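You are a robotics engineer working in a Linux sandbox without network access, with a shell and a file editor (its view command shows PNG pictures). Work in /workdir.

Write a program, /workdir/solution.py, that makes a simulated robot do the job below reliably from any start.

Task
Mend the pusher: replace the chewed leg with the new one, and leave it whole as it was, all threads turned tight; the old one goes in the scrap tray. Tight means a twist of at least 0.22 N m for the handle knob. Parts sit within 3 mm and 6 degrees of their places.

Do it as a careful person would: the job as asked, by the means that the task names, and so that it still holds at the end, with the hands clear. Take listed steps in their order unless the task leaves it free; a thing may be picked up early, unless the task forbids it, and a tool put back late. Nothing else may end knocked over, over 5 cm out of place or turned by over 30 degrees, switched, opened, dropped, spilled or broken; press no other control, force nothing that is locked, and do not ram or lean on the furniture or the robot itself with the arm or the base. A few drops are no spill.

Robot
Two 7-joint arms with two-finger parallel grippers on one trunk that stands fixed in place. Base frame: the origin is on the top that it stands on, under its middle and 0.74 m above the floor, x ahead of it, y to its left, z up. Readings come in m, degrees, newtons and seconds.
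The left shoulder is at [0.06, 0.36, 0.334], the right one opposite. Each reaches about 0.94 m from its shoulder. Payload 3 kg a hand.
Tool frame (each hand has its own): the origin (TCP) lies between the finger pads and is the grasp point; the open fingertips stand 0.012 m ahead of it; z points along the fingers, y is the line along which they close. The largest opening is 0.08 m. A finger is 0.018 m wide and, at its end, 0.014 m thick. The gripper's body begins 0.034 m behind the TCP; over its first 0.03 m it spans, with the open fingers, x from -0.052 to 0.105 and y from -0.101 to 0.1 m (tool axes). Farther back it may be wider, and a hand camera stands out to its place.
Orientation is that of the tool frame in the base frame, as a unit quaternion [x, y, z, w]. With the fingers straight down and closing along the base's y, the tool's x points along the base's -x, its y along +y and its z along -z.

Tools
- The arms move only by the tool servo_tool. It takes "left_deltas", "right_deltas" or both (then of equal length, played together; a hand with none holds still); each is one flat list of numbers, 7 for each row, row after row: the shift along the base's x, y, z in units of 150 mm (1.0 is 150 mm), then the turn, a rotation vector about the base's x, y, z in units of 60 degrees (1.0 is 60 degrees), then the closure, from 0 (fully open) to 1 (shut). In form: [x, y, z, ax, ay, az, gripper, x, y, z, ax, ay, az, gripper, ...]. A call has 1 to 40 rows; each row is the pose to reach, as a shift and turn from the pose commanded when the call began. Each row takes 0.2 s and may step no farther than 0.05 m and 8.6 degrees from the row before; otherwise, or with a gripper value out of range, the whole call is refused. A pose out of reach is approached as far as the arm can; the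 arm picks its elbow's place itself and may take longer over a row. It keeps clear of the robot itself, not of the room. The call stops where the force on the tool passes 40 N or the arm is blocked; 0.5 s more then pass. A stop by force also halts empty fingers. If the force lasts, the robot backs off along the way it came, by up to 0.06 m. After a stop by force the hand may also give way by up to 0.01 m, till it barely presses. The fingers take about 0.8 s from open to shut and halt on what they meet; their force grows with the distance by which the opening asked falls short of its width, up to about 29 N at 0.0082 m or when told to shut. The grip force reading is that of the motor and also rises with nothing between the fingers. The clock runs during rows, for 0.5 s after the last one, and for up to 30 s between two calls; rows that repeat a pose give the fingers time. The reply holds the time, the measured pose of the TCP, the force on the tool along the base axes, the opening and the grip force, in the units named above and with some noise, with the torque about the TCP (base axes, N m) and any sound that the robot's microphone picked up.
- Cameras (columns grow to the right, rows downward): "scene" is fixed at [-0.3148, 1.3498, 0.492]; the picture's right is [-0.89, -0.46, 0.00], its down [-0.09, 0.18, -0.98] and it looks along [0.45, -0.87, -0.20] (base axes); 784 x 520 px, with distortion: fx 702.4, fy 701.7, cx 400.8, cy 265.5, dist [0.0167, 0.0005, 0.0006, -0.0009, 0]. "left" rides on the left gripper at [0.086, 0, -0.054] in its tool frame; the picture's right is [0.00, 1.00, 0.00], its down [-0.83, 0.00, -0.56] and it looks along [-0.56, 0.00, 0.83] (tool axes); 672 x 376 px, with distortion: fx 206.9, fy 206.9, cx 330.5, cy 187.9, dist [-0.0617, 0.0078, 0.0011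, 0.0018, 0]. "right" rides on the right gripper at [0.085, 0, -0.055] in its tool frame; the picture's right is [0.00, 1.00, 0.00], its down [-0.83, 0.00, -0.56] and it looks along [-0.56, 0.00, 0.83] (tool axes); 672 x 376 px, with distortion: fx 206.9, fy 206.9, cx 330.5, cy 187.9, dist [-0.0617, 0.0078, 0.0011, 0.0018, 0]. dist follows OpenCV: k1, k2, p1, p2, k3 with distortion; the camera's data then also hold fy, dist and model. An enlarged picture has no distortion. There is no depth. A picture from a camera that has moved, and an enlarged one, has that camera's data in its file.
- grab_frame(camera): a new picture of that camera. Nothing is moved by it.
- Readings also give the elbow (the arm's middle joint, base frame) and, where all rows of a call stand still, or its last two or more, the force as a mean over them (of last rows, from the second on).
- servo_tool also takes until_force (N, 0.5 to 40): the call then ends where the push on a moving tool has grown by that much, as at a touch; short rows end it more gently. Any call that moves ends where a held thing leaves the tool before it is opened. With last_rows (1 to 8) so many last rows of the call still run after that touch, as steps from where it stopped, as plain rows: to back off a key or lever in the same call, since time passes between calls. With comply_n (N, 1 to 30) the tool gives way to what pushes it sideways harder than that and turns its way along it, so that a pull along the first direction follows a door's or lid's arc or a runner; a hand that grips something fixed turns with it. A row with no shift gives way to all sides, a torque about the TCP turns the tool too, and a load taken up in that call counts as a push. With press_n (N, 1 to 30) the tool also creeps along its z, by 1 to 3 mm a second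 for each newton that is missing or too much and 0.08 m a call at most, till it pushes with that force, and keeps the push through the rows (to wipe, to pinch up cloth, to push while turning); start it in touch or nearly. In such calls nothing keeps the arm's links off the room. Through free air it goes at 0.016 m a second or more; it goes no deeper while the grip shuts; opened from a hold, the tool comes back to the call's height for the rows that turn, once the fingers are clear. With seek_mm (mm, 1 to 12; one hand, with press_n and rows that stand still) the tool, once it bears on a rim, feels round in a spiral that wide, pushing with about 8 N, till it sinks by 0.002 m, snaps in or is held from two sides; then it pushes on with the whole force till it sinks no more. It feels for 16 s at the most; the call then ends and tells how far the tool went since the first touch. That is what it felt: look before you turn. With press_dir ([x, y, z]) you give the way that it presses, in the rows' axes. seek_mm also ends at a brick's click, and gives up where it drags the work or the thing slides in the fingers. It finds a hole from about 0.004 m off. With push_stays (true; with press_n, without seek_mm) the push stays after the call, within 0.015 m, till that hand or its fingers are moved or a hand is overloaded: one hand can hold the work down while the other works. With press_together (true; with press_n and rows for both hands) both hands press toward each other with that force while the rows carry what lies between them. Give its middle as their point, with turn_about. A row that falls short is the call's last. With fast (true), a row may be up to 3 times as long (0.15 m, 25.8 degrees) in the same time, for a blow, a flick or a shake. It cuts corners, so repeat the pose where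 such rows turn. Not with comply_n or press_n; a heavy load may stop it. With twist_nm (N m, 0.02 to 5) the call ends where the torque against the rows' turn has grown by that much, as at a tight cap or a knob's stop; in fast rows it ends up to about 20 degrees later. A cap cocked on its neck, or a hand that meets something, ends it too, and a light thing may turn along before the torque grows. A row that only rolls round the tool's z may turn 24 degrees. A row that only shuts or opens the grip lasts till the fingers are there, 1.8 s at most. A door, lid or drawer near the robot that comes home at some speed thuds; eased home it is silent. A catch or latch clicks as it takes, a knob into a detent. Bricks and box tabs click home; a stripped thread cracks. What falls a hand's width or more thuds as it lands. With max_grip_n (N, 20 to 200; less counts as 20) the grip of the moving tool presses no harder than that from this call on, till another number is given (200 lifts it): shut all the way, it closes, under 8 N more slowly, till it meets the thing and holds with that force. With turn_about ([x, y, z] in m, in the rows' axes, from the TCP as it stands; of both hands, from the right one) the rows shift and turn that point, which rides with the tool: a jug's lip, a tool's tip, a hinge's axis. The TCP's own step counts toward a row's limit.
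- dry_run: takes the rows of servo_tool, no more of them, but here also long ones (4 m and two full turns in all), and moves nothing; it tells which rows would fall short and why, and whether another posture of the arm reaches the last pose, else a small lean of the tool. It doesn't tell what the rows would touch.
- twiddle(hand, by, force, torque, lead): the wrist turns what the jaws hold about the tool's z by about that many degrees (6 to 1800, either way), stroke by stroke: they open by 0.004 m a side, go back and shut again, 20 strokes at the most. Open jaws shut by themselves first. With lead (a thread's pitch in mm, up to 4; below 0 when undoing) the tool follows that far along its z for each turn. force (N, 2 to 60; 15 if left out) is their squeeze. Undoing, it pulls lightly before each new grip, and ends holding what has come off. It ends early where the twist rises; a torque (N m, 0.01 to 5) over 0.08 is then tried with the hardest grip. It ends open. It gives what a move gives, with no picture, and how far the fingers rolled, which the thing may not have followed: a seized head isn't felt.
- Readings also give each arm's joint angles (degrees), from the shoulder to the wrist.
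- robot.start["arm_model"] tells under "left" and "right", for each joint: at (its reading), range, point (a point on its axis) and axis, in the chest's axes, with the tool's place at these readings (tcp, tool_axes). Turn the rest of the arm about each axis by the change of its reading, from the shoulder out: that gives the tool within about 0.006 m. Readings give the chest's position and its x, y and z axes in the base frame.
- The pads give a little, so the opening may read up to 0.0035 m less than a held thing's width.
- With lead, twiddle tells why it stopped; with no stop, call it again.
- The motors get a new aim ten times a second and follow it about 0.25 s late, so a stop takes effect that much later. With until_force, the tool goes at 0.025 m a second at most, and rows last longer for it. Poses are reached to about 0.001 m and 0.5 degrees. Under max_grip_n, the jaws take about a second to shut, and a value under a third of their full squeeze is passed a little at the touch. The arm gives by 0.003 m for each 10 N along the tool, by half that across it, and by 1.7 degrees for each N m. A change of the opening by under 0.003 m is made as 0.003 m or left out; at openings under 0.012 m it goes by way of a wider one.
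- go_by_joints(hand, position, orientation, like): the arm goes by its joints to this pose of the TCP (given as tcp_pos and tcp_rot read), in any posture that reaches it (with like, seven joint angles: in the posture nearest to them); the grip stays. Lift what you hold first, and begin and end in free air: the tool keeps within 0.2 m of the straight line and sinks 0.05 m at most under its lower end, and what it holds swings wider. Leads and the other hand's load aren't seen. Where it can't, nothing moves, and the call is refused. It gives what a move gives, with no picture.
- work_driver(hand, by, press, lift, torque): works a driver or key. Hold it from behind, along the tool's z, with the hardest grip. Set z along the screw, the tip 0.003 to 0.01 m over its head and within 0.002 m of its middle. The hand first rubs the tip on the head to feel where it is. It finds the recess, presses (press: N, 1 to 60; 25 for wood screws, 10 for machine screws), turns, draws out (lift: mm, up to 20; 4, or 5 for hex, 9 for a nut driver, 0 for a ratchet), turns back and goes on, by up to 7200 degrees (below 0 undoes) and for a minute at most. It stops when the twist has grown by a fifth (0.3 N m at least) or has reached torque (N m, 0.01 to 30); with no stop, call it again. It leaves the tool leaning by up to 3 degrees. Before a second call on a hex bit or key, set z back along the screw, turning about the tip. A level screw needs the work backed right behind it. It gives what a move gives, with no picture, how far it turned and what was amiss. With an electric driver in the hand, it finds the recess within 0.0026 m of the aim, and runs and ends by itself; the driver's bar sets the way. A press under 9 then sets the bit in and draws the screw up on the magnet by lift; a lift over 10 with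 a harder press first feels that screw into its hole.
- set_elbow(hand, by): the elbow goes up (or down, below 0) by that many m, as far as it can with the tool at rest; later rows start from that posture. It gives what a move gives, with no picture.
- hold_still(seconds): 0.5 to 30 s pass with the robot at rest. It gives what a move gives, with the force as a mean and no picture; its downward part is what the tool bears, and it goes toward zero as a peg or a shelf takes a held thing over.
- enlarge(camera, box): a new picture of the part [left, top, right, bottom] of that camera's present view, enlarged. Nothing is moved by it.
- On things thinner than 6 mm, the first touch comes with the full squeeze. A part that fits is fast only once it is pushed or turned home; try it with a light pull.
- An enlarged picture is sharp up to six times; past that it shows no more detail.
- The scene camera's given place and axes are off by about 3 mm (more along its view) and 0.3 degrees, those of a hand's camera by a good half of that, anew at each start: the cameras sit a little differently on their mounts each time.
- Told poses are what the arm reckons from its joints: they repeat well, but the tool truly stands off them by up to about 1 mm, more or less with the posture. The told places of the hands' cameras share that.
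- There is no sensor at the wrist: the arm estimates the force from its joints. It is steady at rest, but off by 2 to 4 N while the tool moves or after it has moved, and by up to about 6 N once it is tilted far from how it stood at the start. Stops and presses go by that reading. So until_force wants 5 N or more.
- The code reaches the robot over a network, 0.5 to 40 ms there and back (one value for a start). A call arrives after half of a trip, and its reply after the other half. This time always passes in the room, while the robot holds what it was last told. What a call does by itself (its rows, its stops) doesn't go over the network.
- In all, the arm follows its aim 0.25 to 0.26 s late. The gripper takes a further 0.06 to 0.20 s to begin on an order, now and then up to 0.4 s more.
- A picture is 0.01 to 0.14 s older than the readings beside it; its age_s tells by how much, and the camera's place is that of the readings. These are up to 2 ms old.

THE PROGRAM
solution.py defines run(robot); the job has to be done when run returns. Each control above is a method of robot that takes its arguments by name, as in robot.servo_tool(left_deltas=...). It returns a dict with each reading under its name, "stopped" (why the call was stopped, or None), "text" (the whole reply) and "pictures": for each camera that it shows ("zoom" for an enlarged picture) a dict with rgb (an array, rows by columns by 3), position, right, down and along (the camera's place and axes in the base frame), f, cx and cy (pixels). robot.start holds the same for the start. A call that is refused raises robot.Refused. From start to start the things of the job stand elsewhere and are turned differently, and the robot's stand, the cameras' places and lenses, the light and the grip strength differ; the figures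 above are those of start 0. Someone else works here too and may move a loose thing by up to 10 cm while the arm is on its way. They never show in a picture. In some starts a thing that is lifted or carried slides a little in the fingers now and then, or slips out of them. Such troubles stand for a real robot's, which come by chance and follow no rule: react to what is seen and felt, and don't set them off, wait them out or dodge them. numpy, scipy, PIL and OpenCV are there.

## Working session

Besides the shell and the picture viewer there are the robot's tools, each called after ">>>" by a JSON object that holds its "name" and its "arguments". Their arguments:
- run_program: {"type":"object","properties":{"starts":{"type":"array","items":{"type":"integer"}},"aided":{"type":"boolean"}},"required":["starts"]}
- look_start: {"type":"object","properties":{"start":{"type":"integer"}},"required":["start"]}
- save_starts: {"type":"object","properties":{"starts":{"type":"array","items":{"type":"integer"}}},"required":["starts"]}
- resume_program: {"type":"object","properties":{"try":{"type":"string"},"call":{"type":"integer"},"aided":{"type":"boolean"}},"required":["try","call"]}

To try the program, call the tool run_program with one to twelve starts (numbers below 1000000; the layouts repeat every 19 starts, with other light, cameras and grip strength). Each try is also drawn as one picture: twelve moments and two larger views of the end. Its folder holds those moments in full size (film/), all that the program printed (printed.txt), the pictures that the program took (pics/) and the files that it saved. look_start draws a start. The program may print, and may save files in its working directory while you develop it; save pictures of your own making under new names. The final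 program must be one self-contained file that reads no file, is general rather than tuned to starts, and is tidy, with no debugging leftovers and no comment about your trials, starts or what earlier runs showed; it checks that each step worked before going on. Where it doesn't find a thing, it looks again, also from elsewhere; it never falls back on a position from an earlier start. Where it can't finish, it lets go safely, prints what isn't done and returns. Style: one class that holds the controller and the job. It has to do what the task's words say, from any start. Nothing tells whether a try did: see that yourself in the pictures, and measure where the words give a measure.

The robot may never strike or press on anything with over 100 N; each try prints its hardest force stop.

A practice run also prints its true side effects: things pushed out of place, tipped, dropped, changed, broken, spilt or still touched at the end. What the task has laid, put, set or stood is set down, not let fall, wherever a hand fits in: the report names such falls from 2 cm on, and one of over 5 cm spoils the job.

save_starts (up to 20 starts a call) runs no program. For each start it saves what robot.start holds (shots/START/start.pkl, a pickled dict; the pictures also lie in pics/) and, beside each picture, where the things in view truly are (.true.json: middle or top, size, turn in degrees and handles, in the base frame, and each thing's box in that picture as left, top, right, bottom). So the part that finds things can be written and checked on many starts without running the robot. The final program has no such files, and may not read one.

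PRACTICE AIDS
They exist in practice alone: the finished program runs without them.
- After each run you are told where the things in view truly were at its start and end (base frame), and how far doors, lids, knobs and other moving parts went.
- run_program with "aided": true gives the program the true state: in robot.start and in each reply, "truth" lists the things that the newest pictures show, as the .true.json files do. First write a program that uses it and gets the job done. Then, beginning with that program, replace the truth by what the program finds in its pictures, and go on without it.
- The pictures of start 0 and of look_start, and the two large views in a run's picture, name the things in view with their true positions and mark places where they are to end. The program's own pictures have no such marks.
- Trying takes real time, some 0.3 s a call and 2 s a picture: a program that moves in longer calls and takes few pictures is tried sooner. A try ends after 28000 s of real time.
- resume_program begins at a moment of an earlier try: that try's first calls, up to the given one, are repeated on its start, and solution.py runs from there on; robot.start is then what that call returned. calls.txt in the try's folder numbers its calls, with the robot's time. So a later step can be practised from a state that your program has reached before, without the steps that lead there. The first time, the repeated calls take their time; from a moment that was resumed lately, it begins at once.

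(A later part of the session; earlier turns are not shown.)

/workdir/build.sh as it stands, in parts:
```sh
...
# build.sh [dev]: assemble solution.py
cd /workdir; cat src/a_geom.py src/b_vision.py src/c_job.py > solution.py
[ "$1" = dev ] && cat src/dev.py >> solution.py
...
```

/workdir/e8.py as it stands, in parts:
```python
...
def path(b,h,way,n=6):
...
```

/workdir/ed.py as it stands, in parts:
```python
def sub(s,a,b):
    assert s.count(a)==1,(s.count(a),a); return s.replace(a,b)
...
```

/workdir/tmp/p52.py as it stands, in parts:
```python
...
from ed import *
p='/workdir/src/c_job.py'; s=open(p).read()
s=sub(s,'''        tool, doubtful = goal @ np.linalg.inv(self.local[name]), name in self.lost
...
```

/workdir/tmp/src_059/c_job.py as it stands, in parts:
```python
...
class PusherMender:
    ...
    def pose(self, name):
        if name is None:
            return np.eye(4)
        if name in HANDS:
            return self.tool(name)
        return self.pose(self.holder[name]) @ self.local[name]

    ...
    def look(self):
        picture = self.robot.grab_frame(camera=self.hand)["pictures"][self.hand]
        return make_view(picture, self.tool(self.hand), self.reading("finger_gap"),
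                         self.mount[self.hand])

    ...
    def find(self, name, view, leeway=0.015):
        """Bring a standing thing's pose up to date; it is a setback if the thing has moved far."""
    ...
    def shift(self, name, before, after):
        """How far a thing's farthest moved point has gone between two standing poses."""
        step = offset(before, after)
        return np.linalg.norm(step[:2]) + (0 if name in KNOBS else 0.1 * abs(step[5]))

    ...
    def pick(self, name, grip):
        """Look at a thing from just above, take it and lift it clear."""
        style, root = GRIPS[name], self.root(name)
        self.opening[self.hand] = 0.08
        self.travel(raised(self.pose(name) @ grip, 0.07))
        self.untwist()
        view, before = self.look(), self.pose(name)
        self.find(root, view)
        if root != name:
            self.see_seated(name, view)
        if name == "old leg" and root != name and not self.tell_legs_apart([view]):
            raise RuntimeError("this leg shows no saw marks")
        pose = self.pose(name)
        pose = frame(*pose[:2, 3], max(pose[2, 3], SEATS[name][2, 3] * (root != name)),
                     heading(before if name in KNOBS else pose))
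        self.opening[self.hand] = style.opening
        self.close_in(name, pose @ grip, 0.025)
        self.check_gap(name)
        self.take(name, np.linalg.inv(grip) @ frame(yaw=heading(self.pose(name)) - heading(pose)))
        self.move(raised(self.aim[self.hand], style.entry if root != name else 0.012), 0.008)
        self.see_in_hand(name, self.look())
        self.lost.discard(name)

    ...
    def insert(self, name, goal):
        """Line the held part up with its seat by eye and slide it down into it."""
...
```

```bash
cd /workdir && cat > tmp/edit60.py <<'EOF'
import sys; sys.path.insert(0,'/workdir')
from ed import sub
p='/workdir/src/c_job.py'; s=open(p).read()
s=sub(s,'''        self.find(root, view)
        if root != name:
''','''        self.find(root, view)
        if self.shift(name, before, self.pose(name)) > 0.004:  # it may still be sliding
            view = self.look()
            self.find(root, view, leeway=0.003)
        if root != name:
''')
open(p,'w').write(s)
EOF
python tmp/edit60.py && ./build.sh && awk 'length>110' solution.py | wc -l; python -m pyflakes solution.py 2>&1 | head; grep -n "open(\|pickle\|truth\|print(" solution.py; python - <<'EOF'
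import ast,re
src=open('/workdir/solution.py').read(); t=ast.parse(src)
names=[n.name for n in ast.walk(t) if isinstance(n,(ast.FunctionDef,ast.ClassDef))]
for n in t.body:
    if isinstance(n,ast.Assign):
        for x in ast.walk(n.targets[0]):
            if isinstance(x,ast.Name): names.append(x.id)
    if isinstance(n,(ast.Import,ast.ImportFrom)): names+= [a.asname or a.name for a in n.names]
print([n for n in names if len(re.findall(r'\b'+n+r'\b',src))<2])
EOF
cat src/a_geom.py
```

```text
1857 solution.py
0
python3.13: No module named pyflakes
687:    def footprint(self, name, rest=np.eye(4)):
765:            points = np.vstack([points, carry(DOWN, self.footprint(load, DOWN @ np.linalg.inv(grip)))])
1030:                + crowding(heights, poses @ self.taken, self.footprint(load)))
1188:        cost = crowding(heights, poses, self.footprint(name, rest))
1478:              and crowding(self.heights([name]), upright(pose)[None], self.footprint(name))[0] < crowd):
1739:        room = crowding(np.maximum(heights, np.float32(0.02) * ~self.bare), poses, self.footprint("sole"))
1807:                print(f"Trying to {task}: {setback}")
1853:        print("Not done: " + ", ".join(step[0] for step in steps) if steps else "The pusher is mended.")
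['run', '__init__']
"""Mend the pusher: swap its chewed leg for the new one and screw it together again."""

from contextlib import suppress
from itertools import product
from types import SimpleNamespace

import cv2
import numpy as np
from scipy import ndimage
from scipy.spatial import ConvexHull
from scipy.spatial.transform import Rotation

HANDS = ("left", "right")
OTHER = {"left": "right", "right": "left"}
SIDE = {"left": 1, "right": -1}
DOWN = np.diag([1.0, -1.0, -1.0, 1.0])  # turns an upright frame into a tool with its fingers down

# Colours, as bounds on log(red / green), log(green / blue), log(red) and the first less the
# second, each against the table's; and how gently a colour's likeness fades at its bounds.
TABLE, ORANGE, LIGHT_WOOD, DARK_WOOD, BLACK, RED, GREY, BRASS = range(8)
COLOURS = np.array([
    [(-0.09, -0.12, -1.3, -9.00), (0.12, 0.16, 9.0, 0.07)],
    [(0.33, 0.22, -1.4, -9.00), (0.80, 9.00, 9.0, 9.00)],
    [(0.13, -0.06, -1.1, 0.00), (0.42, 0.36, 9.0, 9.00)],
    [(0.01, -0.22, -1.7, 0.07), (0.45, 0.22, 9.0, 9.00)],
    [(-9.00, -9.00, -9.0, -9.00), (0.08, 0.02, -0.6, 9.00)],
    [(0.42, -9.00, -9.0, -9.00), (9.00, 0.08, 9.0, 9.00)],
    [(-9.00, -9.00, -0.9, -9.00), (0.02, -0.10, 9.0, 9.00)],
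    [(-0.14, 0.05, -0.9, -9.00), (0.25, 9.00, 9.0, 9.00)]], np.float32)
FADE = np.array([0.06, 0.1, 0.3, 0.06], np.float32)

# Maps of the table are indexed [x, y].
CELL = 0.005
MAP_X, MAP_Y = np.arange(-0.2, 0.85, CELL), np.arange(-0.8, 0.8, CELL)
GRID = np.stack(np.meshgrid(MAP_X, MAP_Y, [0.0], indexing="ij"), axis=-1)[:, :, 0]


def frame(x=0.0, y=0.0, z=0.0, yaw=0.0):
    """The 4 x 4 pose at (x, y, z), turned by yaw degrees about the vertical; or an array of them."""
    x, y, z, yaw = np.broadcast_arrays(x, y, z, np.radians(yaw))
    pose = np.zeros(x.shape + (4, 4)) + np.eye(4)
    pose[..., :3, 3] = np.stack([x, y, z], axis=-1)
    pose[..., 0, 0] = pose[..., 1, 1] = np.cos(yaw)
    pose[..., 1, 0], pose[..., 0, 1] = np.sin(yaw), -np.sin(yaw)
    return pose


def nudge(step):
    """The pose that shifts by step[:3] and turns by the rotation vector step[3:]."""
    pose = np.eye(4)
    pose[:3, :3] = Rotation.from_rotvec(step[3:]).as_matrix()
    pose[:3, 3] = step[:3]
    return pose


def offset(origin, pose):
    """The step that leads from origin to pose, in the axes of origin."""
    between = np.linalg.inv(origin) @ pose
    return np.r_[between[:3, 3], Rotation.from_matrix(between[:3, :3]).as_rotvec()]


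def carry(pose, points):
    return points @ pose[:3, :3].T + pose[:3, 3]


def azimuth(vector):
    return np.degrees(np.arctan2(vector[..., 1], vector[..., 0]))


def heading(pose):
    return azimuth(pose[..., :3, 0])


def tilt(pose):
    return np.degrees(np.arccos(np.clip(pose[2, 2], -1, 1)))


def rolled(degrees):
    return nudge([0, 0, 0, np.radians(degrees), 0, 0])


def wrap(angle, low=-180.0):
    return (angle - low) % 360 + low


def solid(corners, colour):
    """A convex piece, from its corners in mm: its face planes, and spots along its edges."""
    corners = np.array(corners, float) / 1000
    hull = ConvexHull(corners)
    spots, ways = [], []
    for face, neighbours in enumerate(hull.neighbors):
        for other in neighbours:
            if other > face and hull.equations[face, :3] @ hull.equations[other, :3] < 0.99999:
                a, b = corners[np.intersect1d(hull.simplices[face], hull.simplices[other])]
                length = np.linalg.norm(b - a)
                count = int(np.ceil(length / (0.004 if length > 0.05 else 0.0025)))
                spots += [a + (b - a) * (i + 0.5) / count for i in range(count)]
                ways += [(b - a) / length] * count
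    return SimpleNamespace(corners=corners, planes=np.unique(hull.equations.round(7), axis=0),
                           spots=np.array(spots), ways=np.array(ways), colour=colour)


def prism(outline, bottom, top, colour):
    return solid([(x, y, z) for x, y in outline for z in (bottom, top)], colour)


def block(xs, ys, zs, colour):
    return prism([(x, y) for x in xs for y in ys], *zs, colour)


def circle(x, y, radius, sides=12):
    radius *= 2 / (1 + np.cos(np.pi / sides))
    return [(x + radius * np.cos(a), y + radius * np.sin(a))
            for a in np.arange(sides) * 2 * np.pi / sides]


def finger_shape(gap):
    """The hand in its tool frame, a little oversize, with the fingers this far apart."""
    inner = 500 * gap - 2
    fingers = [solid([(x, side * (inner + y), z) for x in (-12, 12)
                      for y, z in ((0, 14), (18, 14), (18, -8), (0, -8))]
                     + [(x, side * (inner + y), -36) for x in (-14, 14) for y in (8, 34)], GREY)
               for side in (-1, 1)]
    return fingers + [block((-40, 24), (-105, 105), (-50, -31), GREY)]


# Each part stands on z = 0 of its own frame, with x along its length. Sizes are in mm.
LEG = ([block((-110, 110), (-6.5, 6.5), (2, 43), ORANGE),
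        block((-105, 105), (-4, 4), (0, 2), BLACK)]
       + [prism([(x - 8, 6.4), (x + 8, 6.4), (x + 11, 16.3), (x - 11, 16.3)], 8, 28.1, ORANGE)
          for x in (-45, 45)])
CHEWED_LEG = LEG + [solid([(x, y, z) for y in (-6.7, -6.4) for x, z in (
    (-99, 2), (-99, 15), (-80, 21), (-30, 25), (30, 26), (58, 22), (85, 15), (85, 2))], BLACK)]
SOLE = ([block((-120, 120), (-16, 16), (0, 28), TABLE)]
        + [solid([(*xy, z) for radius, z in ((3.8, 46), (3.8, 76), (2.8, 77))
                  for xy in circle(x, 0, radius)], GREY) for x in (-98, 98)])
RISER = [block((-119.8, 119.8), (-15, 15), (0, 26), DARK_WOOD)]
HANDLE = [block((-119.8, 119.8), (-15, 15), (0, 10), LIGHT_WOOD)] + [
    solid([(x, y, z) for x, z in outline for y in (-10.5, 10.5)], LIGHT_WOOD) for outline in (
        [(-50.5, 54), (-46, 68), (-34, 75.5), (34, 75.5), (46, 68), (50.5, 54)],
        [(-54, 9), (-50.5, 55), (-35, 55), (-38, 9)],
        [(54, 9), (50.5, 55), (35, 55), (38, 9)],
        [(-50, 9), (-50, 21), (50, 21), (50, 9)])]
KNOB = [prism(circle(0, 0, 10.3), 0.3, 12, BLACK),
        *(prism(circle(0, 0, 6.1), z, z + 0.5, BRASS) for z in (0, 24.5))] + [
    prism([(r * np.cos(np.radians(lobe + a)), r * np.sin(np.radians(lobe + a)))
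           for r, a in ((0, 0), (13.7, -36), (17, -8), (17.4, 0), (17, 8), (13.7, 36))],
          11, 24.3, BLACK) for lobe in range(0, 360, 72)]
TRAY = [block((-132, 132), (-40, 40), (0, 4), RED)] + [
    prism([(sx * x, sy * y) for x, y in outline for sx in xs for sy in ys], 0, 30, RED)
    for side in (-1, 1) for outline, xs, ys in (
        ([(132, 39.5), (128.5, 42.5)], (-1, 1), [side]),
        ([(135, 36), (133, 40.5), (132, 40.5)], [side], (-1, 1)))]

SHAPES = {"sole": SOLE, "good leg": LEG, "old leg": CHEWED_LEG, "new leg": LEG, "riser": RISER,
          "handle": HANDLE, "first knob": KNOB, "second knob": KNOB, "tray": TRAY}
# Where each part belongs, in the frame of the sole.
SEATS = {"sole": frame(), "good leg": frame(y=0.0225, yaw=180), "old leg": frame(y=-0.0225),
         "new leg": frame(y=-0.0225), "riser": frame(z=0.028), "handle": frame(z=0.054),
         "first knob": frame(x=-0.098, z=0.064), "second knob": frame(x=0.098, z=0.064)}


def spots_on(shape):
    return np.vstack([piece.spots for piece in shape])


def grounded(shape, pose):
    """The pose at the height where the shape just touches the table."""
    return frame(z=-min(carry(pose, piece.corners)[:, 2].min() for piece in shape)) @ pose


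def within(shape, points, margin):
    return np.any([(points @ piece.planes[:, :3].T + piece.planes[:, 3]).max(axis=1) < margin
                   for piece in shape], axis=0)


def cast(scene, origins, rays):
    """For each ray: how far off it first meets a (shape, pose) of the scene, and what colour."""
    depth, colour = np.full(len(rays), np.inf), np.full(len(rays), TABLE)
    for shape, pose in scene:
        start, way = carry(np.linalg.inv(pose), origins), rays @ pose[:3, :3]
        for piece in shape:
            rate = way @ piece.planes[:, :3].T + 1e-12
            reach = -(start @ piece.planes[:, :3].T + piece.planes[:, 3]) / rate
            enter = np.where(rate < 0, reach, -np.inf).max(axis=1)
            leave = np.where(rate > 0, reach, np.inf).min(axis=1)
            first = (0 < enter) & (enter < leave) & (enter < depth)
            depth[first], colour[first] = enter[first], piece.colour
    return depth, colour


def project(view, points):
    """The pixels of points in a view; what lies behind or far beside it lands off the picture."""
    seen = (points - view.camera[:3, 3]) @ view.camera[:3, :3]
    x, y = np.moveaxis(seen[..., :2] / np.maximum(seen[..., 2:], 1e-4), -1, 0).clip(-2.5, 2.5)
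    k1, k2, p1, p2, k3 = view.distortion
    r = x * x + y * y
    gain = 1 + r * (k1 + r * (k2 + r * k3))
    bent = np.stack([x * gain + 2 * p1 * x * y + p2 * (r + 2 * x * x),
                     y * gain + 2 * p2 * x * y + p1 * (r + 2 * y * y)], axis=-1)
    return bent * view.focus + view.centre


def sample(image, pixels):
    """The image's values at a 2-d array of pixels; zero off the picture."""
    return cv2.remap(image, pixels.astype(np.float32), None, cv2.INTER_LINEAR)
```

```bash
cd /workdir && cat src/b_vision.py
```

```text
def log_colour(rgb):
    red, green, blue = np.moveaxis(np.log(rgb + 8), -1, 0)
    return np.stack([red - green, green - blue, red, red - 2 * green + blue], axis=-1)


def likeness(view, rgb, colour):
    """How well, from 0 to 1, colours out of a view match a material."""
    shade = log_colour(rgb) - view.table
    inside = np.minimum(shade - COLOURS[colour, 0], COLOURS[colour, 1] - shade)
    return np.clip(0.5 + inside / FADE, 0, 1).min(axis=-1)


def make_view(picture, tool, gap, mount):
    """A hand camera's picture with its corrected pose, the table's colour and the hand masked."""
    camera = np.eye(4)
    camera[:3] = np.transpose([picture[key] for key in ("right", "down", "along", "position")])
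    rgb = cv2.GaussianBlur(picture["rgb"].astype(np.float32), (0, 0), 0.6)
    shade = log_colour(rgb[::2, ::2]).reshape(-1, 4)
    table = np.array([0.19, 0.28, 5.0, -0.09])
    for spread in ((0.13, 0.14, 0.8, 0.12), (0.05, 0.07, 0.8, 0.06)):
        near = (abs(shade - table) < spread).all(axis=1)
        table = np.median(shade[near], axis=0) if near.any() else table
    view = SimpleNamespace(camera=camera @ mount, rgb=rgb, table=table,
                           distortion=picture.get("dist", np.zeros(5)),
                           focus=np.array([picture["f"], picture.get("fy", picture["f"])]),
                           centre=np.array([picture["cx"], picture["cy"]]),
                           clear=np.ones(rgb.shape[:2], np.float32))
    return masked(view, [(finger_shape(gap), tool)])


def masked(view, scene, margin=0):
    """The view without what the scene covers in it, and so many pixels around that."""
    clear = np.ones_like(view.clear)
    for shape, pose in scene:
        for piece in shape:
            outline = project(view, carry(pose, np.vstack([piece.corners, piece.spots])))
            cv2.fillConvexPoly(clear, cv2.convexHull(outline.round().astype(np.int32)), 0)
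    clear = view.clear * cv2.erode(clear, np.ones((2 * margin + 1,) * 2))
    return SimpleNamespace(**{**vars(view), "clear": clear})


def evidence(views, points, colour):
    """For each view and each point of a grid: its likeness to a material, and if it is seen."""
    pixels = [project(view, points) for view in views]
    return (np.array([likeness(view, sample(view.rgb, at), colour)
                      for view, at in zip(views, pixels)]),
            np.array([sample(view.clear, at) > 0.99 for view, at in zip(views, pixels)]))


def unlike_table(views, points):
    """Where no view that sees a point of a grid shows plain table there, free of any edge."""
    match, seen = evidence(views, points, TABLE)
    contrast = [sample(cv2.morphologyEx(np.log(view.rgb[..., 1] + 8), cv2.MORPH_GRADIENT,
                                        np.ones((3, 3))), project(view, points)) for view in views]
    return seen.any(axis=0) & ~((match * seen > 0.5) & (np.array(contrast) < 0.12)).any(axis=0)


def top_view(scene, xs, ys):
    """The height and the colour of a scene seen from straight above, indexed [x, y]."""
    above = np.stack(np.meshgrid(xs, ys, [1.0], indexing="ij"), axis=-1).reshape(-1, 3)
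    depth, colour = cast(scene, above, np.tile([0.0, 0.0, -1.0], (len(above), 1)))
    return np.maximum(1 - depth, 0).reshape(len(xs), -1), colour.reshape(len(xs), -1)


def search(views, scene, low, high, yaws, count):
    """The likeliest places of a scene on the table between two corners, by its top faces."""
    cell = 0.003
    span = cell * np.arange(-52, 53)
    height, colour = top_view(scene, span, span)
    level = np.round(height / 0.012)
    xs, ys = (np.arange(a - 0.15, b + 0.15, cell) for a, b in zip(low, high))
    layers = []
    for tint, step in sorted(set(zip(colour[height > 0], level[height > 0]))):
        face = (colour == tint) & (level == step)
        if tint != TABLE and face.sum() > 60:
            rim = ndimage.binary_dilation(face, iterations=4) & (colour != tint)
            grid = np.stack(np.meshgrid(xs, ys, [height[face].mean()], indexing="ij"), axis=-1)
            match, seen = evidence(views, grid[:, :, 0], tint)
            agreed = ((match * seen).sum(axis=0) / (seen.sum(axis=0) + 0.5)) ** 2
            layers.append((np.float32(face / face.sum() - rim / rim.sum()), np.float32(agreed)))
    scores = np.zeros((len(yaws), len(xs), len(ys)), np.float32)
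    for score, yaw in zip(scores, yaws):
        turn = cv2.getRotationMatrix2D((52, 52), yaw, 1)
        for stencil, match in layers:
            score += cv2.filter2D(match, -1, cv2.warpAffine(stencil, turn, stencil.shape))
    scores = scores[:, 50:-50, 50:-50]
    places = []
    for _ in range(count):
        k, i, j = np.unravel_index(scores.argmax(), scores.shape)
        places.append(frame(xs[50 + i], ys[50 + j], 0, yaws[k]))
        scores[:, max(i - 6, 0):i + 7, max(j - 6, 0):j + 7] = -1
    return places


def search_fallen(views, shape, others, ceiling):
    """Likely poses of a shape that lies anyhow under a height map: its colours fill it in all views."""
    colours, rng = list({piece.colour for piece in shape} - {BRASS}), np.random.default_rng(0)
    grid = np.stack(np.meshgrid(MAP_X, MAP_Y, np.arange(0.0025, 0.15, CELL), indexing="ij"), axis=-1)
    free = grid[..., 2] < ceiling[..., None]
    points = grid[free]
    sheet = np.resize(points, (len(points) // 1000 + 1, 1000, 3))
    both = np.max([evidence(views, sheet, colour) for colour in colours], axis=0)
    match, seen = both.reshape(2, len(views), -1)[..., :len(points)]
    likely = (match * seen > 0.5).any(axis=0)
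    for shown, view in zip(seen, views):
        eye = view.camera[:3, 3]
        depth, tint = cast(others, eye, points[likely] - eye)
        shown[likely] *= (depth > 1) & ~np.isin(tint, colours)
    filled = np.zeros(free.shape)
    filled[free] = 1e-9 + likely * ((match * seen).sum(axis=0) / (seen.sum(axis=0) + 0.3)) ** 3

    spots = spots_on(shape)
    probes = rng.uniform(spots.min(axis=0) - 0.012, spots.max(axis=0) + 0.012, (4000, 3))
    probes = np.vstack([probes[within(shape, probes, 0)][:100],
                        probes[within(shape, probes, 0.012) & ~within(shape, probes, 0.005)][:100]])
    middle = probes[:100].mean(axis=0)

    def poses(trials):
        result = frame(*trials[:, :3].T)
        result[:, :3, :3] = Rotation.from_euler("xyz", trials[:, 3:], degrees=True).as_matrix()
        return result @ frame(*-middle)

    def score(trials):
        placed = poses(trials)
        cells = np.round((probes @ np.swapaxes(placed[:, :3, :3], 1, 2) + placed[:, None, :3, 3]
                          - grid[0, 0, 0]) / CELL).astype(int)
        value = filled.flat[np.ravel_multi_index(np.moveaxis(cells, -1, 0), free.shape, "clip")]
        value[cells[..., 2] < 0] = 0
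        return value[:, :100].mean(axis=1) - 0.6 * value[:, 100:].mean(axis=1)

    found = []
    for roll in range(-180, 180, 45):
        for yaw in (0, 180):
            seeds = rng.choice(points, 1000, p=filled[free] / filled.sum())
            trials = np.c_[seeds, rng.uniform((roll - 22, -15, yaw - 90), (roll + 22, 15, yaw + 90),
                                              (1000, 3))]
            for spread in np.geomspace(1, 0.1, 16):
                best = trials[np.argsort(-score(trials))[:int(4 + 50 * spread)]]
                trials = np.vstack([best, best[rng.integers(len(best), size=250)] + spread
                                    * rng.normal(0, (0.012, 0.012, 0.008, 10, 5, 10), (250, 6))])
            found.append(poses(best[:1])[0])
    return found


def model_edges(view, moving, others):
    """Spots on the moving shapes' edges where the view should show a change of colour."""
    pieces = [(piece, pose) for shape, pose in moving for piece in shape]
    spots = np.vstack([carry(pose, piece.spots) for piece, pose in pieces])
    ways = np.vstack([piece.ways @ pose[:3, :3].T for piece, pose in pieces])
    own = np.concatenate([np.full(len(piece.spots), piece.colour) for piece, _ in pieces])
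    eye = view.camera[:3, 3]
    rays = spots - eye
    across = np.cross(rays, ways)
    distance = np.linalg.norm(rays, axis=1)
    keep = ((sample(view.clear, project(view, spots)[None])[0] > 0.99)
            & (np.linalg.norm(across, axis=1) > 0.3 * distance))
    keep[keep] = cast(moving + others, eye, rays[keep])[0] > 1 - 0.0007 / distance[keep]
    spots, ways, own, rays, across = (a[keep] for a in (spots, ways, own, rays, across))
    across *= (distance[keep] / view.focus[0] / np.linalg.norm(across, axis=1))[:, None]
    far_a, a, b, far_b = (cast(moving + others, eye, rays + side * across)[1]
                          for side in (-1.8, -0.4, 0.4, 1.8))
    keep = (a != b) & (a == far_a) & (b == far_b) & ((a == own) | (b == own))
    return spots[keep], ways[keep], across[keep], a[keep], b[keep]


def measure_edges(view, moving, others, reach):
    """Seek each model edge in the picture, up to reach pixels across it.

    Gives the spots, the pixels that each moves across its edge per metre, the pixels by which
    the picture's edge lies off, and how clear that edge is, from 0 to 1.
    """
    spots, ways, across, before, after = model_edges(view, moving, others)
    if not len(spots):
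        return np.zeros((0, 3)), np.zeros((0, 3)), np.zeros(0), np.zeros(0)
    pixels = project(view, spots)
    slope = np.stack([(project(view, spots + 1e-5 * axis) - pixels) / 1e-5
                      for axis in np.eye(3)], axis=-1)
    normal = np.einsum("nij,nj->ni", slope, ways)[:, ::-1] * [1, -1]
    normal /= np.linalg.norm(normal, axis=1, keepdims=True)
    normal *= np.sign(np.einsum("ni,nij,nj->n", normal, slope, across))[:, None]
    steps = np.arange(-reach - 3, reach + 3.1, 0.5)
    line = pixels[:, None] + steps[:, None] * normal[:, None]
    rgb = sample(view.rgb, line)
    lean = likeness(view, rgb, after[:, None]) - likeness(view, rgb, before[:, None])
    jump = ndimage.correlate1d(lean, np.array([-1, -1, -1, -1, 0, 1, 1, 1, 1]) / 8, axis=1)
    change = np.linalg.norm(ndimage.correlate1d(np.log(rgb + 8), [-1, 0, 0, 0, 1], axis=1), axis=2)
    hidden = ndimage.minimum_filter1d(sample(view.clear, line), 7, axis=1) < 0.99
    merit = (jump + 0.5 * np.minimum(change, 0.5) - 0.2 * abs(steps) / reach - 9 * hidden)[:, 6:-6]
    rows, best = np.arange(len(spots))[:, None], merit.argmax(axis=1) + 6
    around = rgb[rows, best[:, None] + np.arange(-4, 5)]
    contrast = around[:, -1] - around[:, 0]
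    share = (np.einsum("nkc,nc->nk", around - around[:, :1], contrast)
             / ((contrast ** 2).sum(axis=1, keepdims=True) + 1e-3))
    miss = steps[best] + 2.25 - 0.5 * share.clip(0, 1).sum(axis=1)
    strength = np.clip(2.5 * jump[rows[:, 0], best], 0, 1)
    shown = ~hidden[:, len(steps) // 2]
    pull = np.einsum("ni,nij->nj", normal, slope)
    return spots[shown], pull[shown], miss[shown], strength[shown]


def motion_rows(spots, pull, pose):
    """How the spots move across their edges for a step in the axes of pose."""
    return np.hstack([pull @ pose[:3, :3], np.cross(spots - pose[:3, 3], pull) @ pose[:3, :3]])


def fit(views, scene, others, pose, slack, reaches, mount_slack=(1e-9,) * 6):
    """Move a scene from pose, as far as the slack of each axis allows, onto its pictured edges.

    Gives the pose, the share of edges found in the worst seen direction, and the correction
    of the camera's mount.
    """
    spread = np.r_[slack, mount_slack]
    step = np.zeros(12)
    for reach in reaches:
        here, mount = pose @ nudge(step[:6]), nudge(step[6:])
        moving = [(shape, here @ seat) for shape, seat in scene]
        rows, misses, strengths = [], [], []
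        for view in views:
            view = SimpleNamespace(**{**vars(view), "camera": view.camera @ mount})
            spots, pull, miss, strength = measure_edges(view, moving, others, reach)
            rows.append(np.hstack([motion_rows(spots, pull, here),
                                   -motion_rows(spots, pull, view.camera)]) * spread)
            misses.append(miss)
            strengths.append(strength)
        rows, miss, strength = np.vstack(rows), np.concatenate(misses), np.concatenate(strengths)
        change = np.zeros(12)
        for scale in np.geomspace(reach, max(0.5, reach / 6), 6):
            weight = 0.5 * strength / (1 + ((miss - rows @ change) / scale) ** 2)
            change = np.linalg.solve((rows.T * weight) @ rows + np.eye(12),
                                     (rows.T * weight) @ miss - step / spread)
        step += change * spread
    found = (strength > 0.5) & (abs(miss - rows @ change) < 1.2)
    telling = (rows[:, :2] / spread[:2]) ** 2
    telling /= telling.sum(axis=1, keepdims=True) + 1e-9
    support = ((found @ telling ** 2) / ((telling ** 2).sum(axis=0) + 1)).min()
    return pose @ nudge(step[:6]), support, nudge(step[6:])
```

```bash
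cd /workdir && cp solution.py tmp/final_060.py && md5sum solution.py
```

```text
83ab126dc2c9189b6e295fd5e724ed09  solution.py
```

>>> {"name": "run_program", "arguments": {"starts": [130,131,132,133,134,135,136,137,138,139,140,141]}}

```text
start 130: the program ran to its end; ended at 936 s after 676 calls; force stops 0; side effects: none; picture: runs/060_start130/film.png
truly, at the start (base frame, m): pusher sole middle [0.361, 0.12, 0.039], turned -96.0 degrees; leg middle [0.288, -0.356, 0.022], turned 55.0 degrees; leg middle [0.378, 0.118, 0.022], turned 84.0 degrees; riser middle [0.361, 0.12, 0.041], turned -96.0 degrees; pusher handle middle [0.361, 0.12, 0.092], turned -96.0 degrees; handle knob middle [0.37, 0.216, 0.076], turned -96.0 degrees; handle knob middle [0.351, 0.021, 0.076], turned -96.0 degrees; chewed leg middle [0.343, 0.121, 0.022], turned -96.0 degrees; pusher leaflet middle [0.559, -0.104, 0.133], turned -89.0 degrees; clamp knob middle [0.45, 0.302, 0.013], turned -70.0 degrees; clamp knob middle [0.45, 0.377, 0.013], turned -90.0 degrees; feather middle [0.358, 0.318, 0.008], turned -90.0 degrees; spacer middle [0.445, 0.445, 0.014], turned -90.0 degrees; feather middle [0.359, 0.366, 0.008], turned -93.0 degrees; feather middle [0.358, 0.411, 0.008], turned -89.0 degrees; spacer middle [0.445, 0.505, 0.014], turned -90.0 degrees
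truly, at the end (base frame, m): pusher sole middle [0.361, 0.127, 0.039], turned -87.0 degrees; leg middle [0.343, 0.126, 0.022], turned -88.0 degrees; leg middle [0.379, 0.127, 0.022], turned 93.0 degrees; riser middle [0.362, 0.126, 0.041], turned -87.0 degrees; pusher handle middle [0.361, 0.126, 0.092], turned -88.0 degrees; handle knob middle [0.357, 0.225, 0.076], turned -4.0 degrees; handle knob middle [0.365, 0.029, 0.076], turned 155.0 degrees; chewed leg middle [0.272, -0.142, 0.026], turned -180.0 degrees; scrap top [0.271, -0.144, 0.004], turned 0.0 degrees
The pusher is mended.

start 131: the program ran to its end; ended at 932 s after 674 calls; force stops 0; side effects: none; picture: runs/060_start131/film.png
truly, at the start (base frame, m): pusher sole middle [0.238, 0.134, 0.039], turned -156.0 degrees; leg middle [0.33, -0.374, 0.022], turned -137.0 degrees; leg middle [0.245, 0.118, 0.022], turned 24.0 degrees; riser middle [0.238, 0.134, 0.041], turned -156.0 degrees; pusher handle middle [0.238, 0.134, 0.092], turned -156.0 degrees; handle knob middle [0.327, 0.173, 0.076], turned -156.0 degrees; handle knob middle [0.147, 0.095, 0.076], turned -156.0 degrees; chewed leg middle [0.231, 0.151, 0.022], turned -156.0 degrees; scrap top [0.321, -0.128, 0.004], turned -20.0 degrees; spacer middle [0.445, 0.445, 0.014], turned -90.0 degrees; clamp knob middle [0.45, 0.377, 0.013], turned -90.0 degrees; spacer middle [0.445, 0.505, 0.014], turned -90.0 degrees; clamp knob middle [0.45, 0.302, 0.013], turned -70.0 degrees; pusher leaflet middle [0.595, -0.046, 0.133], turned -87.0 degrees; feather middle [0.358, 0.411, 0.008], turned -89.0 degrees; feather middle [0.359, 0.459, 0.008], turned -92.0 degrees
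truly, at the end (base frame, m): pusher sole middle [0.239, 0.137, 0.039], turned -153.0 degrees; leg middle [0.231, 0.153, 0.022], turned -153.0 degrees; leg middle [0.247, 0.121, 0.022], turned 27.0 degrees; riser middle [0.239, 0.137, 0.041], turned -153.0 degrees; pusher handle middle [0.239, 0.137, 0.092], turned -153.0 degrees; handle knob middle [0.327, 0.182, 0.076], turned 35.0 degrees; handle knob middle [0.152, 0.093, 0.076], turned 2.0 degrees; chewed leg middle [0.319, -0.125, 0.026], turned 160.0 degrees; scrap top [0.321, -0.128, 0.004], turned -20.0 degrees
The pusher is mended.

start 132: the program ran to its end; ended at 1126 s after 785 calls; force stops 0; side effects: none; picture: runs/060_start132/film.png
truly, at the start (base frame, m): pusher sole middle [0.244, 0.13, 0.039], turned -55.0 degrees; leg middle [0.14, -0.144, 0.022], turned 78.0 degrees; leg middle [0.258, 0.141, 0.022], turned 125.0 degrees; riser middle [0.244, 0.13, 0.041], turned -55.0 degrees; pusher handle middle [0.244, 0.13, 0.092], turned -55.0 degrees; handle knob middle [0.187, 0.209, 0.076], turned -55.0 degrees; handle knob middle [0.301, 0.05, 0.076], turned -55.0 degrees; chewed leg middle [0.229, 0.12, 0.022], turned -55.0 degrees; scrap top [0.405, -0.12, 0.004], turned -90.0 degrees; pusher leaflet middle [0.584, 0.1, 0.133], turned -90.0 degrees; scrap tray middle [0.405, -0.12, 0.015], turned -90.0 degrees; clamp knob middle [0.4, 0.452, 0.013], turned -70.0 degrees; feather middle [0.308, 0.468, 0.008], turned -90.0 degrees; clamp knob middle [0.4, 0.527, 0.013], turned -90.0 degrees; feather middle [0.309, 0.516, 0.008], turned -93.0 degrees; feather middle [0.225, 0.467, 0.008], turned -88.0 degrees
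truly, at the end (base frame, m): pusher sole middle [0.243, 0.131, 0.039], turned -54.0 degrees; leg middle [0.229, 0.12, 0.022], turned -54.0 degrees; leg middle [0.258, 0.141, 0.022], turned 126.0 degrees; riser middle [0.244, 0.13, 0.041], turned -54.0 degrees; pusher handle middle [0.244, 0.131, 0.092], turned -55.0 degrees; handle knob middle [0.185, 0.21, 0.076], turned -171.0 degrees; handle knob middle [0.3, 0.051, 0.076], turned -167.0 degrees; chewed leg middle [0.408, -0.12, 0.026], turned -90.0 degrees; scrap top [0.405, -0.12, 0.004], turned -90.0 degrees; spacer middle [0.395, 0.595, 0.014], turned -90.0 degrees
Trying to fit the handle: the handle slipped out of the fingers
The pusher is mended.

start 133: the program ran to its end; ended at 932 s after 655 calls; force stops 0; side effects: none; picture: runs/060_start133/film.png
truly, at the start (base frame, m): pusher sole middle [0.34, 0.081, 0.039], turned -37.0 degrees; leg middle [0.125, -0.07, 0.022], turned 67.0 degrees; leg middle [0.35, 0.095, 0.022], turned 143.0 degrees; riser middle [0.34, 0.081, 0.041], turned -37.0 degrees; pusher handle middle [0.34, 0.081, 0.092], turned -37.0 degrees; handle knob middle [0.262, 0.139, 0.076], turned -37.0 degrees; handle knob middle [0.419, 0.021, 0.076], turned -37.0 degrees; chewed leg middle [0.329, 0.067, 0.022], turned -37.0 degrees; scrap top [0.455, -0.17, 0.004], turned -90.0 degrees; scrap tray middle [0.455, -0.17, 0.015], turned -90.0 degrees; clamp knob middle [0.45, 0.402, 0.013], turned -70.0 degrees; clamp knob middle [0.45, 0.477, 0.013], turned -90.0 degrees; pusher leaflet middle [0.621, 0.083, 0.133], turned -92.0 degrees; spacer middle [0.445, 0.545, 0.014], turned -90.0 degrees; feather middle [0.358, 0.418, 0.008], turned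 -90.0 degrees; feather middle [0.359, 0.466, 0.008], turned -93.0 degrees
truly, at the end (base frame, m): pusher sole middle [0.349, 0.085, 0.039], turned -34.0 degrees; leg middle [0.339, 0.071, 0.022], turned -34.0 degrees; leg middle [0.359, 0.1, 0.022], turned 146.0 degrees; riser middle [0.35, 0.086, 0.041], turned -34.0 degrees; pusher handle middle [0.349, 0.086, 0.092], turned -34.0 degrees; handle knob middle [0.267, 0.14, 0.076], turned -151.0 degrees; handle knob middle [0.431, 0.031, 0.076], turned 35.0 degrees; chewed leg middle [0.457, -0.17, 0.026], turned -90.0 degrees; scrap top [0.455, -0.17, 0.004], turned -90.0 degrees; feather middle [0.276, 0.607, 0.008], turned -93.0 degrees; feather middle [0.358, 0.605, 0.008], turned -88.0 degrees
The pusher is mended.

start 134: the program ran to its end; ended at 1074 s after 746 calls; force stops 0; side effects: none; picture: runs/060_start134/film.png
truly, at the start (base frame, m): pusher sole middle [0.229, 0.21, 0.039], turned -91.0 degrees; leg middle [0.013, -0.114, 0.022], turned 10.0 degrees; leg middle [0.246, 0.209, 0.022], turned 89.0 degrees; riser middle [0.229, 0.21, 0.041], turned -91.0 degrees; pusher handle middle [0.229, 0.21, 0.092], turned -91.0 degrees; handle knob middle [0.231, 0.307, 0.076], turned -91.0 degrees; handle knob middle [0.226, 0.111, 0.076], turned -91.0 degrees; chewed leg middle [0.211, 0.21, 0.022], turned -91.0 degrees; scrap top [0.312, -0.176, 0.004], turned -98.0 degrees; pusher leaflet middle [0.51, 0.029, 0.133], turned -90.0 degrees; clamp knob middle [0.35, 0.527, 0.013], turned -90.0 degrees; spacer middle [0.345, 0.595, 0.014], turned -90.0 degrees; spacer middle [0.345, 0.655, 0.014], turned -90.0 degrees; clamp knob middle [0.35, 0.452, 0.013],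 turned -70.0 degrees; feather middle [0.258, 0.561, 0.008], turned -89.0 degrees; feather middle [0.259, 0.609, 0.008], turned -92.0 degrees
truly, at the end (base frame, m): pusher sole middle [0.229, 0.209, 0.039], turned -91.0 degrees; leg middle [0.211, 0.209, 0.022], turned -91.0 degrees; leg middle [0.246, 0.209, 0.022], turned 89.0 degrees; riser middle [0.229, 0.209, 0.041], turned -91.0 degrees; pusher handle middle [0.23, 0.209, 0.092], turned -91.0 degrees; handle knob middle [0.23, 0.307, 0.076], turned 152.0 degrees; handle knob middle [0.227, 0.111, 0.076], turned 131.0 degrees; chewed leg middle [0.314, -0.175, 0.026], turned 82.0 degrees; scrap top [0.312, -0.176, 0.004], turned -98.0 degrees; feather board leaflet middle [0.544, 0.82, 0.133], turned -90.0 degrees; spacer middle [0.345, 0.655, 0.014], turned -90.0 degrees; feather middle [0.258, 0.655, 0.008], turned -88.0 degrees; feather middle [0.259, 0.609, 0.008], turned -92.0 degrees; spacer middle [0.345, 0.595, 0.014], turned -90.0 degrees
Trying to fit the riser: the riser slipped out of the fingers
The pusher is mended.

start 135: the program ran to its end; ended at 920 s after 658 calls; force stops 0; side effects: none; picture: runs/060_start135/film.png
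truly, at the start (base frame, m): pusher sole middle [0.226, 0.037, 0.039], turned -34.0 degrees; leg middle [0.219, -0.221, 0.022], turned -13.0 degrees; leg middle [0.236, 0.052, 0.022], turned 146.0 degrees; riser middle [0.226, 0.037, 0.041], turned -34.0 degrees; pusher handle middle [0.226, 0.037, 0.092], turned -34.0 degrees; handle knob middle [0.146, 0.092, 0.076], turned -34.0 degrees; handle knob middle [0.308, -0.018, 0.076], turned -34.0 degrees; chewed leg middle [0.216, 0.023, 0.022], turned -34.0 degrees; scrap top [0.405, -0.17, 0.004], turned -90.0 degrees; pusher leaflet middle [0.571, 0.06, 0.133], turned -89.0 degrees; clamp knob middle [0.4, 0.402, 0.013], turned -70.0 degrees; clamp knob middle [0.4, 0.477, 0.013], turned -90.0 degrees; scrap tray middle [0.405, -0.17, 0.015], turned -90.0 degrees; feather middle [0.308, 0.418, 0.008], turned -90.0 degrees; feather middle [0.309, 0.466, 0.008], turned -93.0 degrees; spacer middle [0.395, 0.545, 0.014], turned -90.0 degrees
truly, at the end (base frame, m): pusher sole middle [0.23, 0.043, 0.039], turned -25.0 degrees; leg middle [0.222, 0.026, 0.022], turned -25.0 degrees; leg middle [0.237, 0.059, 0.022], turned 155.0 degrees; riser middle [0.23, 0.043, 0.041], turned -25.0 degrees; pusher handle middle [0.23, 0.043, 0.092], turned -25.0 degrees; handle knob middle [0.14, 0.084, 0.076], turned -141.0 degrees; handle knob middle [0.318, 0.001, 0.076], turned -171.0 degrees; chewed leg middle [0.407, -0.169, 0.026], turned -90.0 degrees; scrap top [0.405, -0.17, 0.004], turned -90.0 degrees; feather middle [0.308, 0.605, 0.008], turned -88.0 degrees; feather middle [0.226, 0.607, 0.008], turned -93.0 degrees; feather board leaflet middle [0.594, 0.77, 0.133], turned -90.0 degrees; spacer middle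 [0.395, 0.605, 0.014], turned -90.0 degrees
The pusher is mended.

start 136: the program ran to its end; ended at 919 s after 665 calls; force stops 0; side effects: none; picture: runs/060_start136/film.png
truly, at the start (base frame, m): pusher sole middle [0.172, -0.029, 0.039], turned -106.0 degrees; leg middle [0.358, -0.131, 0.022], turned -83.0 degrees; leg middle [0.189, -0.034, 0.022], turned 74.0 degrees; riser middle [0.172, -0.029, 0.041], turned -106.0 degrees; pusher handle middle [0.172, -0.029, 0.092], turned -106.0 degrees; handle knob middle [0.199, 0.064, 0.076], turned -106.0 degrees; handle knob middle [0.144, -0.124, 0.076], turned -106.0 degrees; chewed leg middle [0.155, -0.024, 0.022], turned -106.0 degrees; scrap top [0.406, 0.144, 0.004], turned 54.0 degrees; pusher leaflet middle [0.634, 0.05, 0.133], turned -90.0 degrees; scrap tray middle [0.406, 0.144, 0.015], turned 54.0 degrees; clamp knob middle [0.45, 0.402, 0.013], turned -70.0 degrees
truly, at the end (base frame, m): pusher sole middle [0.183, -0.035, 0.039], turned -101.0 degrees; leg middle [0.165, -0.032, 0.022], turned -101.0 degrees; leg middle [0.201, -0.039, 0.022], turned 79.0 degrees; riser middle [0.183, -0.035, 0.041], turned -101.0 degrees; pusher handle middle [0.183, -0.035, 0.092], turned -101.0 degrees; handle knob middle [0.2, 0.061, 0.076], turned 177.0 degrees; handle knob middle [0.165, -0.131, 0.076], turned 117.0 degrees; chewed leg middle [0.407, 0.146, 0.026], turned 54.0 degrees; scrap top [0.406, 0.144, 0.004], turned 54.0 degrees; feather middle [0.358, 0.605, 0.008], turned -88.0 degrees
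The pusher is mended.

start 137: the program ran to its end; ended at 926 s after 691 calls; force stops 0; side effects: none; picture: runs/060_start137/film.png
truly, at the start (base frame, m): pusher sole middle [0.25, 0.14, 0.039], turned -39.0 degrees; leg middle [0.264, -0.063, 0.022], turned -166.0 degrees; leg middle [0.261, 0.154, 0.022], turned 141.0 degrees; riser middle [0.25, 0.14, 0.041], turned -39.0 degrees; pusher handle middle [0.25, 0.14, 0.092], turned -39.0 degrees; handle knob middle [0.174, 0.201, 0.076], turned -39.0 degrees; handle knob middle [0.327, 0.079, 0.076], turned -39.0 degrees; chewed leg middle [0.239, 0.127, 0.022], turned -39.0 degrees; scrap top [0.455, -0.17, 0.004], turned -90.0 degrees; pusher leaflet middle [0.617, 0.0, 0.133], turned -91.0 degrees; scrap tray middle [0.455, -0.17, 0.015], turned -90.0 degrees; clamp knob middle [0.45, 0.477, 0.013], turned -90.0 degrees; clamp knob middle [0.45, 0.402, 0.013], turned -70.0 degrees; spacer middle [0.445, 0.545, 0.014], turned -90.0 degrees; feather middle [0.359, 0.466, 0.008], turned -93.0 degrees; feather middle [0.358, 0.418, 0.008], turned -90.0 degrees
truly, at the end (base frame, m): pusher sole middle [0.251, 0.141, 0.039], turned -39.0 degrees; leg middle [0.24, 0.127, 0.022], turned -39.0 degrees; leg middle [0.262, 0.155, 0.022], turned 141.0 degrees; riser middle [0.252, 0.141, 0.041], turned -39.0 degrees; pusher handle middle [0.251, 0.141, 0.092], turned -39.0 degrees; handle knob middle [0.174, 0.202, 0.076], turned -179.0 degrees; handle knob middle [0.326, 0.079, 0.076], turned -175.0 degrees; chewed leg middle [0.457, -0.17, 0.026], turned -90.0 degrees; scrap top [0.455, -0.17, 0.004], turned -90.0 degrees; feather middle [0.276, 0.607, 0.008], turned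 -93.0 degrees; feather middle [0.358, 0.605, 0.008], turned -88.0 degrees
The pusher is mended.

start 138: the program ran to its end; ended at 950 s after 656 calls; force stops 0; side effects: none; picture: runs/060_start138/film.png
truly, at the start (base frame, m): pusher sole middle [0.317, 0.103, 0.039], turned -161.0 degrees; leg middle [0.17, -0.181, 0.022], turned -176.0 degrees; leg middle [0.323, 0.086, 0.022], turned 19.0 degrees; riser middle [0.317, 0.103, 0.041], turned -161.0 degrees; pusher handle middle [0.317, 0.103, 0.092], turned -161.0 degrees; handle knob middle [0.409, 0.135, 0.076], turned -161.0 degrees; handle knob middle [0.224, 0.071, 0.076], turned -161.0 degrees; chewed leg middle [0.312, 0.12, 0.022], turned -161.0 degrees; scrap top [0.455, -0.17, 0.004], turned -90.0 degrees; pusher leaflet middle [0.614, 0.093, 0.133], turned -89.0 degrees; scrap tray middle [0.455, -0.17, 0.015], turned -90.0 degrees; clamp knob middle [0.45, 0.402, 0.013], turned -70.0 degrees; clamp knob middle [0.45, 0.477, 0.013], turned -90.0 degrees; feather middle [0.358, 0.418, 0.008], turned -90.0 degrees; spacer middle [0.445, 0.545, 0.014], turned -90.0 degrees; feather middle [0.359, 0.466, 0.008], turned -93.0 degrees
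truly, at the end (base frame, m): pusher sole middle [0.319, 0.105, 0.039], turned -154.0 degrees; leg middle [0.311, 0.121, 0.022], turned -154.0 degrees; riser middle [0.319, 0.104, 0.041], turned -154.0 degrees; pusher handle middle [0.318, 0.105, 0.092], turned -154.0 degrees; handle knob middle [0.407, 0.149, 0.076], turned 61.0 degrees; handle knob middle [0.231, 0.06, 0.076], turned -89.0 degrees; chewed leg middle [0.457, -0.169, 0.026], turned -90.0 degrees; scrap top [0.455, -0.17, 0.004], turned -90.0 degrees
The pusher is mended.

start 139: the program ran to its end; ended at 1068 s after 762 calls; force stops 0; side effects: none; picture: runs/060_start139/film.png
truly, at the start (base frame, m): pusher sole middle [0.425, 0.211, 0.039], turned -120.0 degrees; leg middle [0.307, -0.243, 0.022], turned -87.0 degrees; leg middle [0.44, 0.203, 0.022], turned 60.0 degrees; riser middle [0.425, 0.211, 0.041], turned -120.0 degrees; pusher handle middle [0.425, 0.211, 0.092], turned -120.0 degrees; handle knob middle [0.473, 0.296, 0.076], turned -120.0 degrees; handle knob middle [0.376, 0.126, 0.076], turned -120.0 degrees; chewed leg middle [0.41, 0.22, 0.022], turned -120.0 degrees; scrap top [0.455, -0.12, 0.004], turned -90.0 degrees; pusher leaflet middle [0.624, 0.095, 0.133], turned -89.0 degrees; scrap tray middle [0.455, -0.12, 0.015], turned -90.0 degrees; clamp knob middle [0.45, 0.452, 0.013], turned -70.0 degrees; clamp knob middle [0.45, 0.527, 0.013], turned -90.0 degrees; feather middle [0.358, 0.468, 0.008], turned -90.0 degrees; spacer middle [0.445, 0.595, 0.014], turned -90.0 degrees; feather middle [0.359, 0.516, 0.008], turned -93.0 degrees
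truly, at the end (base frame, m): pusher sole middle [0.428, 0.209, 0.039], turned -119.0 degrees; leg middle [0.412, 0.218, 0.022], turned -119.0 degrees; riser middle [0.429, 0.209, 0.041], turned -119.0 degrees; pusher handle middle [0.429, 0.21, 0.092], turned -119.0 degrees; handle knob middle [0.475, 0.296, 0.076], turned 96.0 degrees; handle knob middle [0.38, 0.124, 0.076], turned 96.0 degrees; chewed leg middle [0.457, -0.119, 0.026], turned -90.0 degrees; scrap top [0.455, -0.12, 0.004], turned -90.0 degrees
Trying to fit the new leg: the new leg has shifted in the fingers
Trying to fit the riser: the riser has shifted in the fingers
Trying to fit the riser: the riser slipped out of the fingers
The pusher is mended.

start 140: the program ran to its end; ended at 897 s after 662 calls; force stops 0; side effects: none; picture: runs/060_start140/film.png
truly, at the start (base frame, m): pusher sole middle [0.243, -0.064, 0.039], turned -124.0 degrees; leg middle [0.368, -0.287, 0.022], turned -142.0 degrees; leg middle [0.257, -0.074, 0.022], turned 56.0 degrees; riser middle [0.243, -0.064, 0.041], turned -124.0 degrees; pusher handle middle [0.243, -0.064, 0.092], turned -124.0 degrees; handle knob middle [0.297, 0.017, 0.076], turned -124.0 degrees; handle knob middle [0.187, -0.145, 0.076], turned -124.0 degrees; chewed leg middle [0.228, -0.054, 0.022], turned -124.0 degrees; scrap top [0.452, -0.008, 0.004], turned 88.0 degrees; pusher leaflet middle [0.624, 0.04, 0.133], turned -89.0 degrees; scrap tray middle [0.452, -0.008, 0.015], turned 88.0 degrees; clamp knob middle [0.45, 0.402, 0.013], turned -70.0 degrees
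truly, at the end (base frame, m): pusher sole middle [0.255, -0.077, 0.039], turned -128.0 degrees; leg middle [0.24, -0.066, 0.022], turned -128.0 degrees; leg middle [0.268, -0.088, 0.022], turned 52.0 degrees; riser middle [0.254, -0.077, 0.041], turned -128.0 degrees; pusher handle middle [0.254, -0.077, 0.092], turned -128.0 degrees; handle knob middle [0.314, 0.001, 0.076], turned 120.0 degrees; handle knob middle [0.195, -0.154, 0.076], turned 87.0 degrees; chewed leg middle [0.452, -0.01, 0.026], turned -92.0 degrees; scrap top [0.452, -0.008, 0.004], turned 88.0 degrees; feather middle [0.276, 0.607, 0.008], turned -93.0 degrees; feather middle [0.358, 0.605, 0.008], turned -88.0 degrees
The pusher is mended.

start 141: the program ran to its end; ended at 925 s after 653 calls; force stops 0; side effects: none; picture: runs/060_start141/film.png
truly, at the start (base frame, m): pusher sole middle [0.336, 0.096, 0.039], turned -52.0 degrees; leg middle [0.275, -0.233, 0.022], turned -96.0 degrees; leg middle [0.35, 0.107, 0.022], turned 128.0 degrees; riser middle [0.336, 0.096, 0.041], turned -52.0 degrees; pusher handle middle [0.336, 0.096, 0.092], turned -52.0 degrees; handle knob middle [0.275, 0.172, 0.076], turned -52.0 degrees; handle knob middle [0.397, 0.019, 0.076], turned -52.0 degrees; chewed leg middle [0.322, 0.085, 0.022], turned -52.0 degrees; scrap top [0.405, -0.22, 0.004], turned -90.0 degrees; clamp knob middle [0.4, 0.352, 0.013], turned -70.0 degrees; clamp knob middle [0.4, 0.427, 0.013], turned -90.0 degrees; spacer middle [0.395, 0.495, 0.014], turned -90.0 degrees; feather middle [0.308, 0.368, 0.008], turned -90.0 degrees; spacer middle [0.395, 0.555, 0.014], turned -90.0 degrees; pusher leaflet middle [0.566, 0.002, 0.133], turned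 -88.0 degrees; feather middle [0.309, 0.416, 0.008], turned -93.0 degrees
truly, at the end (base frame, m): pusher sole middle [0.346, 0.108, 0.039], turned -50.0 degrees; leg middle [0.332, 0.096, 0.022], turned -50.0 degrees; leg middle [0.359, 0.119, 0.022], turned 130.0 degrees; riser middle [0.346, 0.108, 0.041], turned -50.0 degrees; pusher handle middle [0.346, 0.108, 0.092], turned -50.0 degrees; handle knob middle [0.281, 0.183, 0.076], turned -164.0 degrees; handle knob middle [0.41, 0.034, 0.076], turned 46.0 degrees; chewed leg middle [0.407, -0.22, 0.026], turned -90.0 degrees; scrap top [0.405, -0.22, 0.004], turned -90.0 degrees; feather board leaflet middle [0.594, 0.72, 0.133], turned -90.0 degrees
The pusher is mended.
```

```bash
cd /workdir; ls runs/060_start139 runs/060_start139/film; python - <<'EOF'
from PIL import Image
print(Image.open('/workdir/runs/060_start139/film.png').size)
EOF
```

```text
runs/060_start139:
calls.txt
film
film.png
pics
printed.txt
solution.py

runs/060_start139/film:
00_0s.png
01_41s.png
02_81s.png
03_119s.png
04_174s.png
05_246s.png
06_345s.png
07_480s.png
08_665s.png
09_786s.png
10_921s.png
11_1068s.png
(1280, 1000)
```

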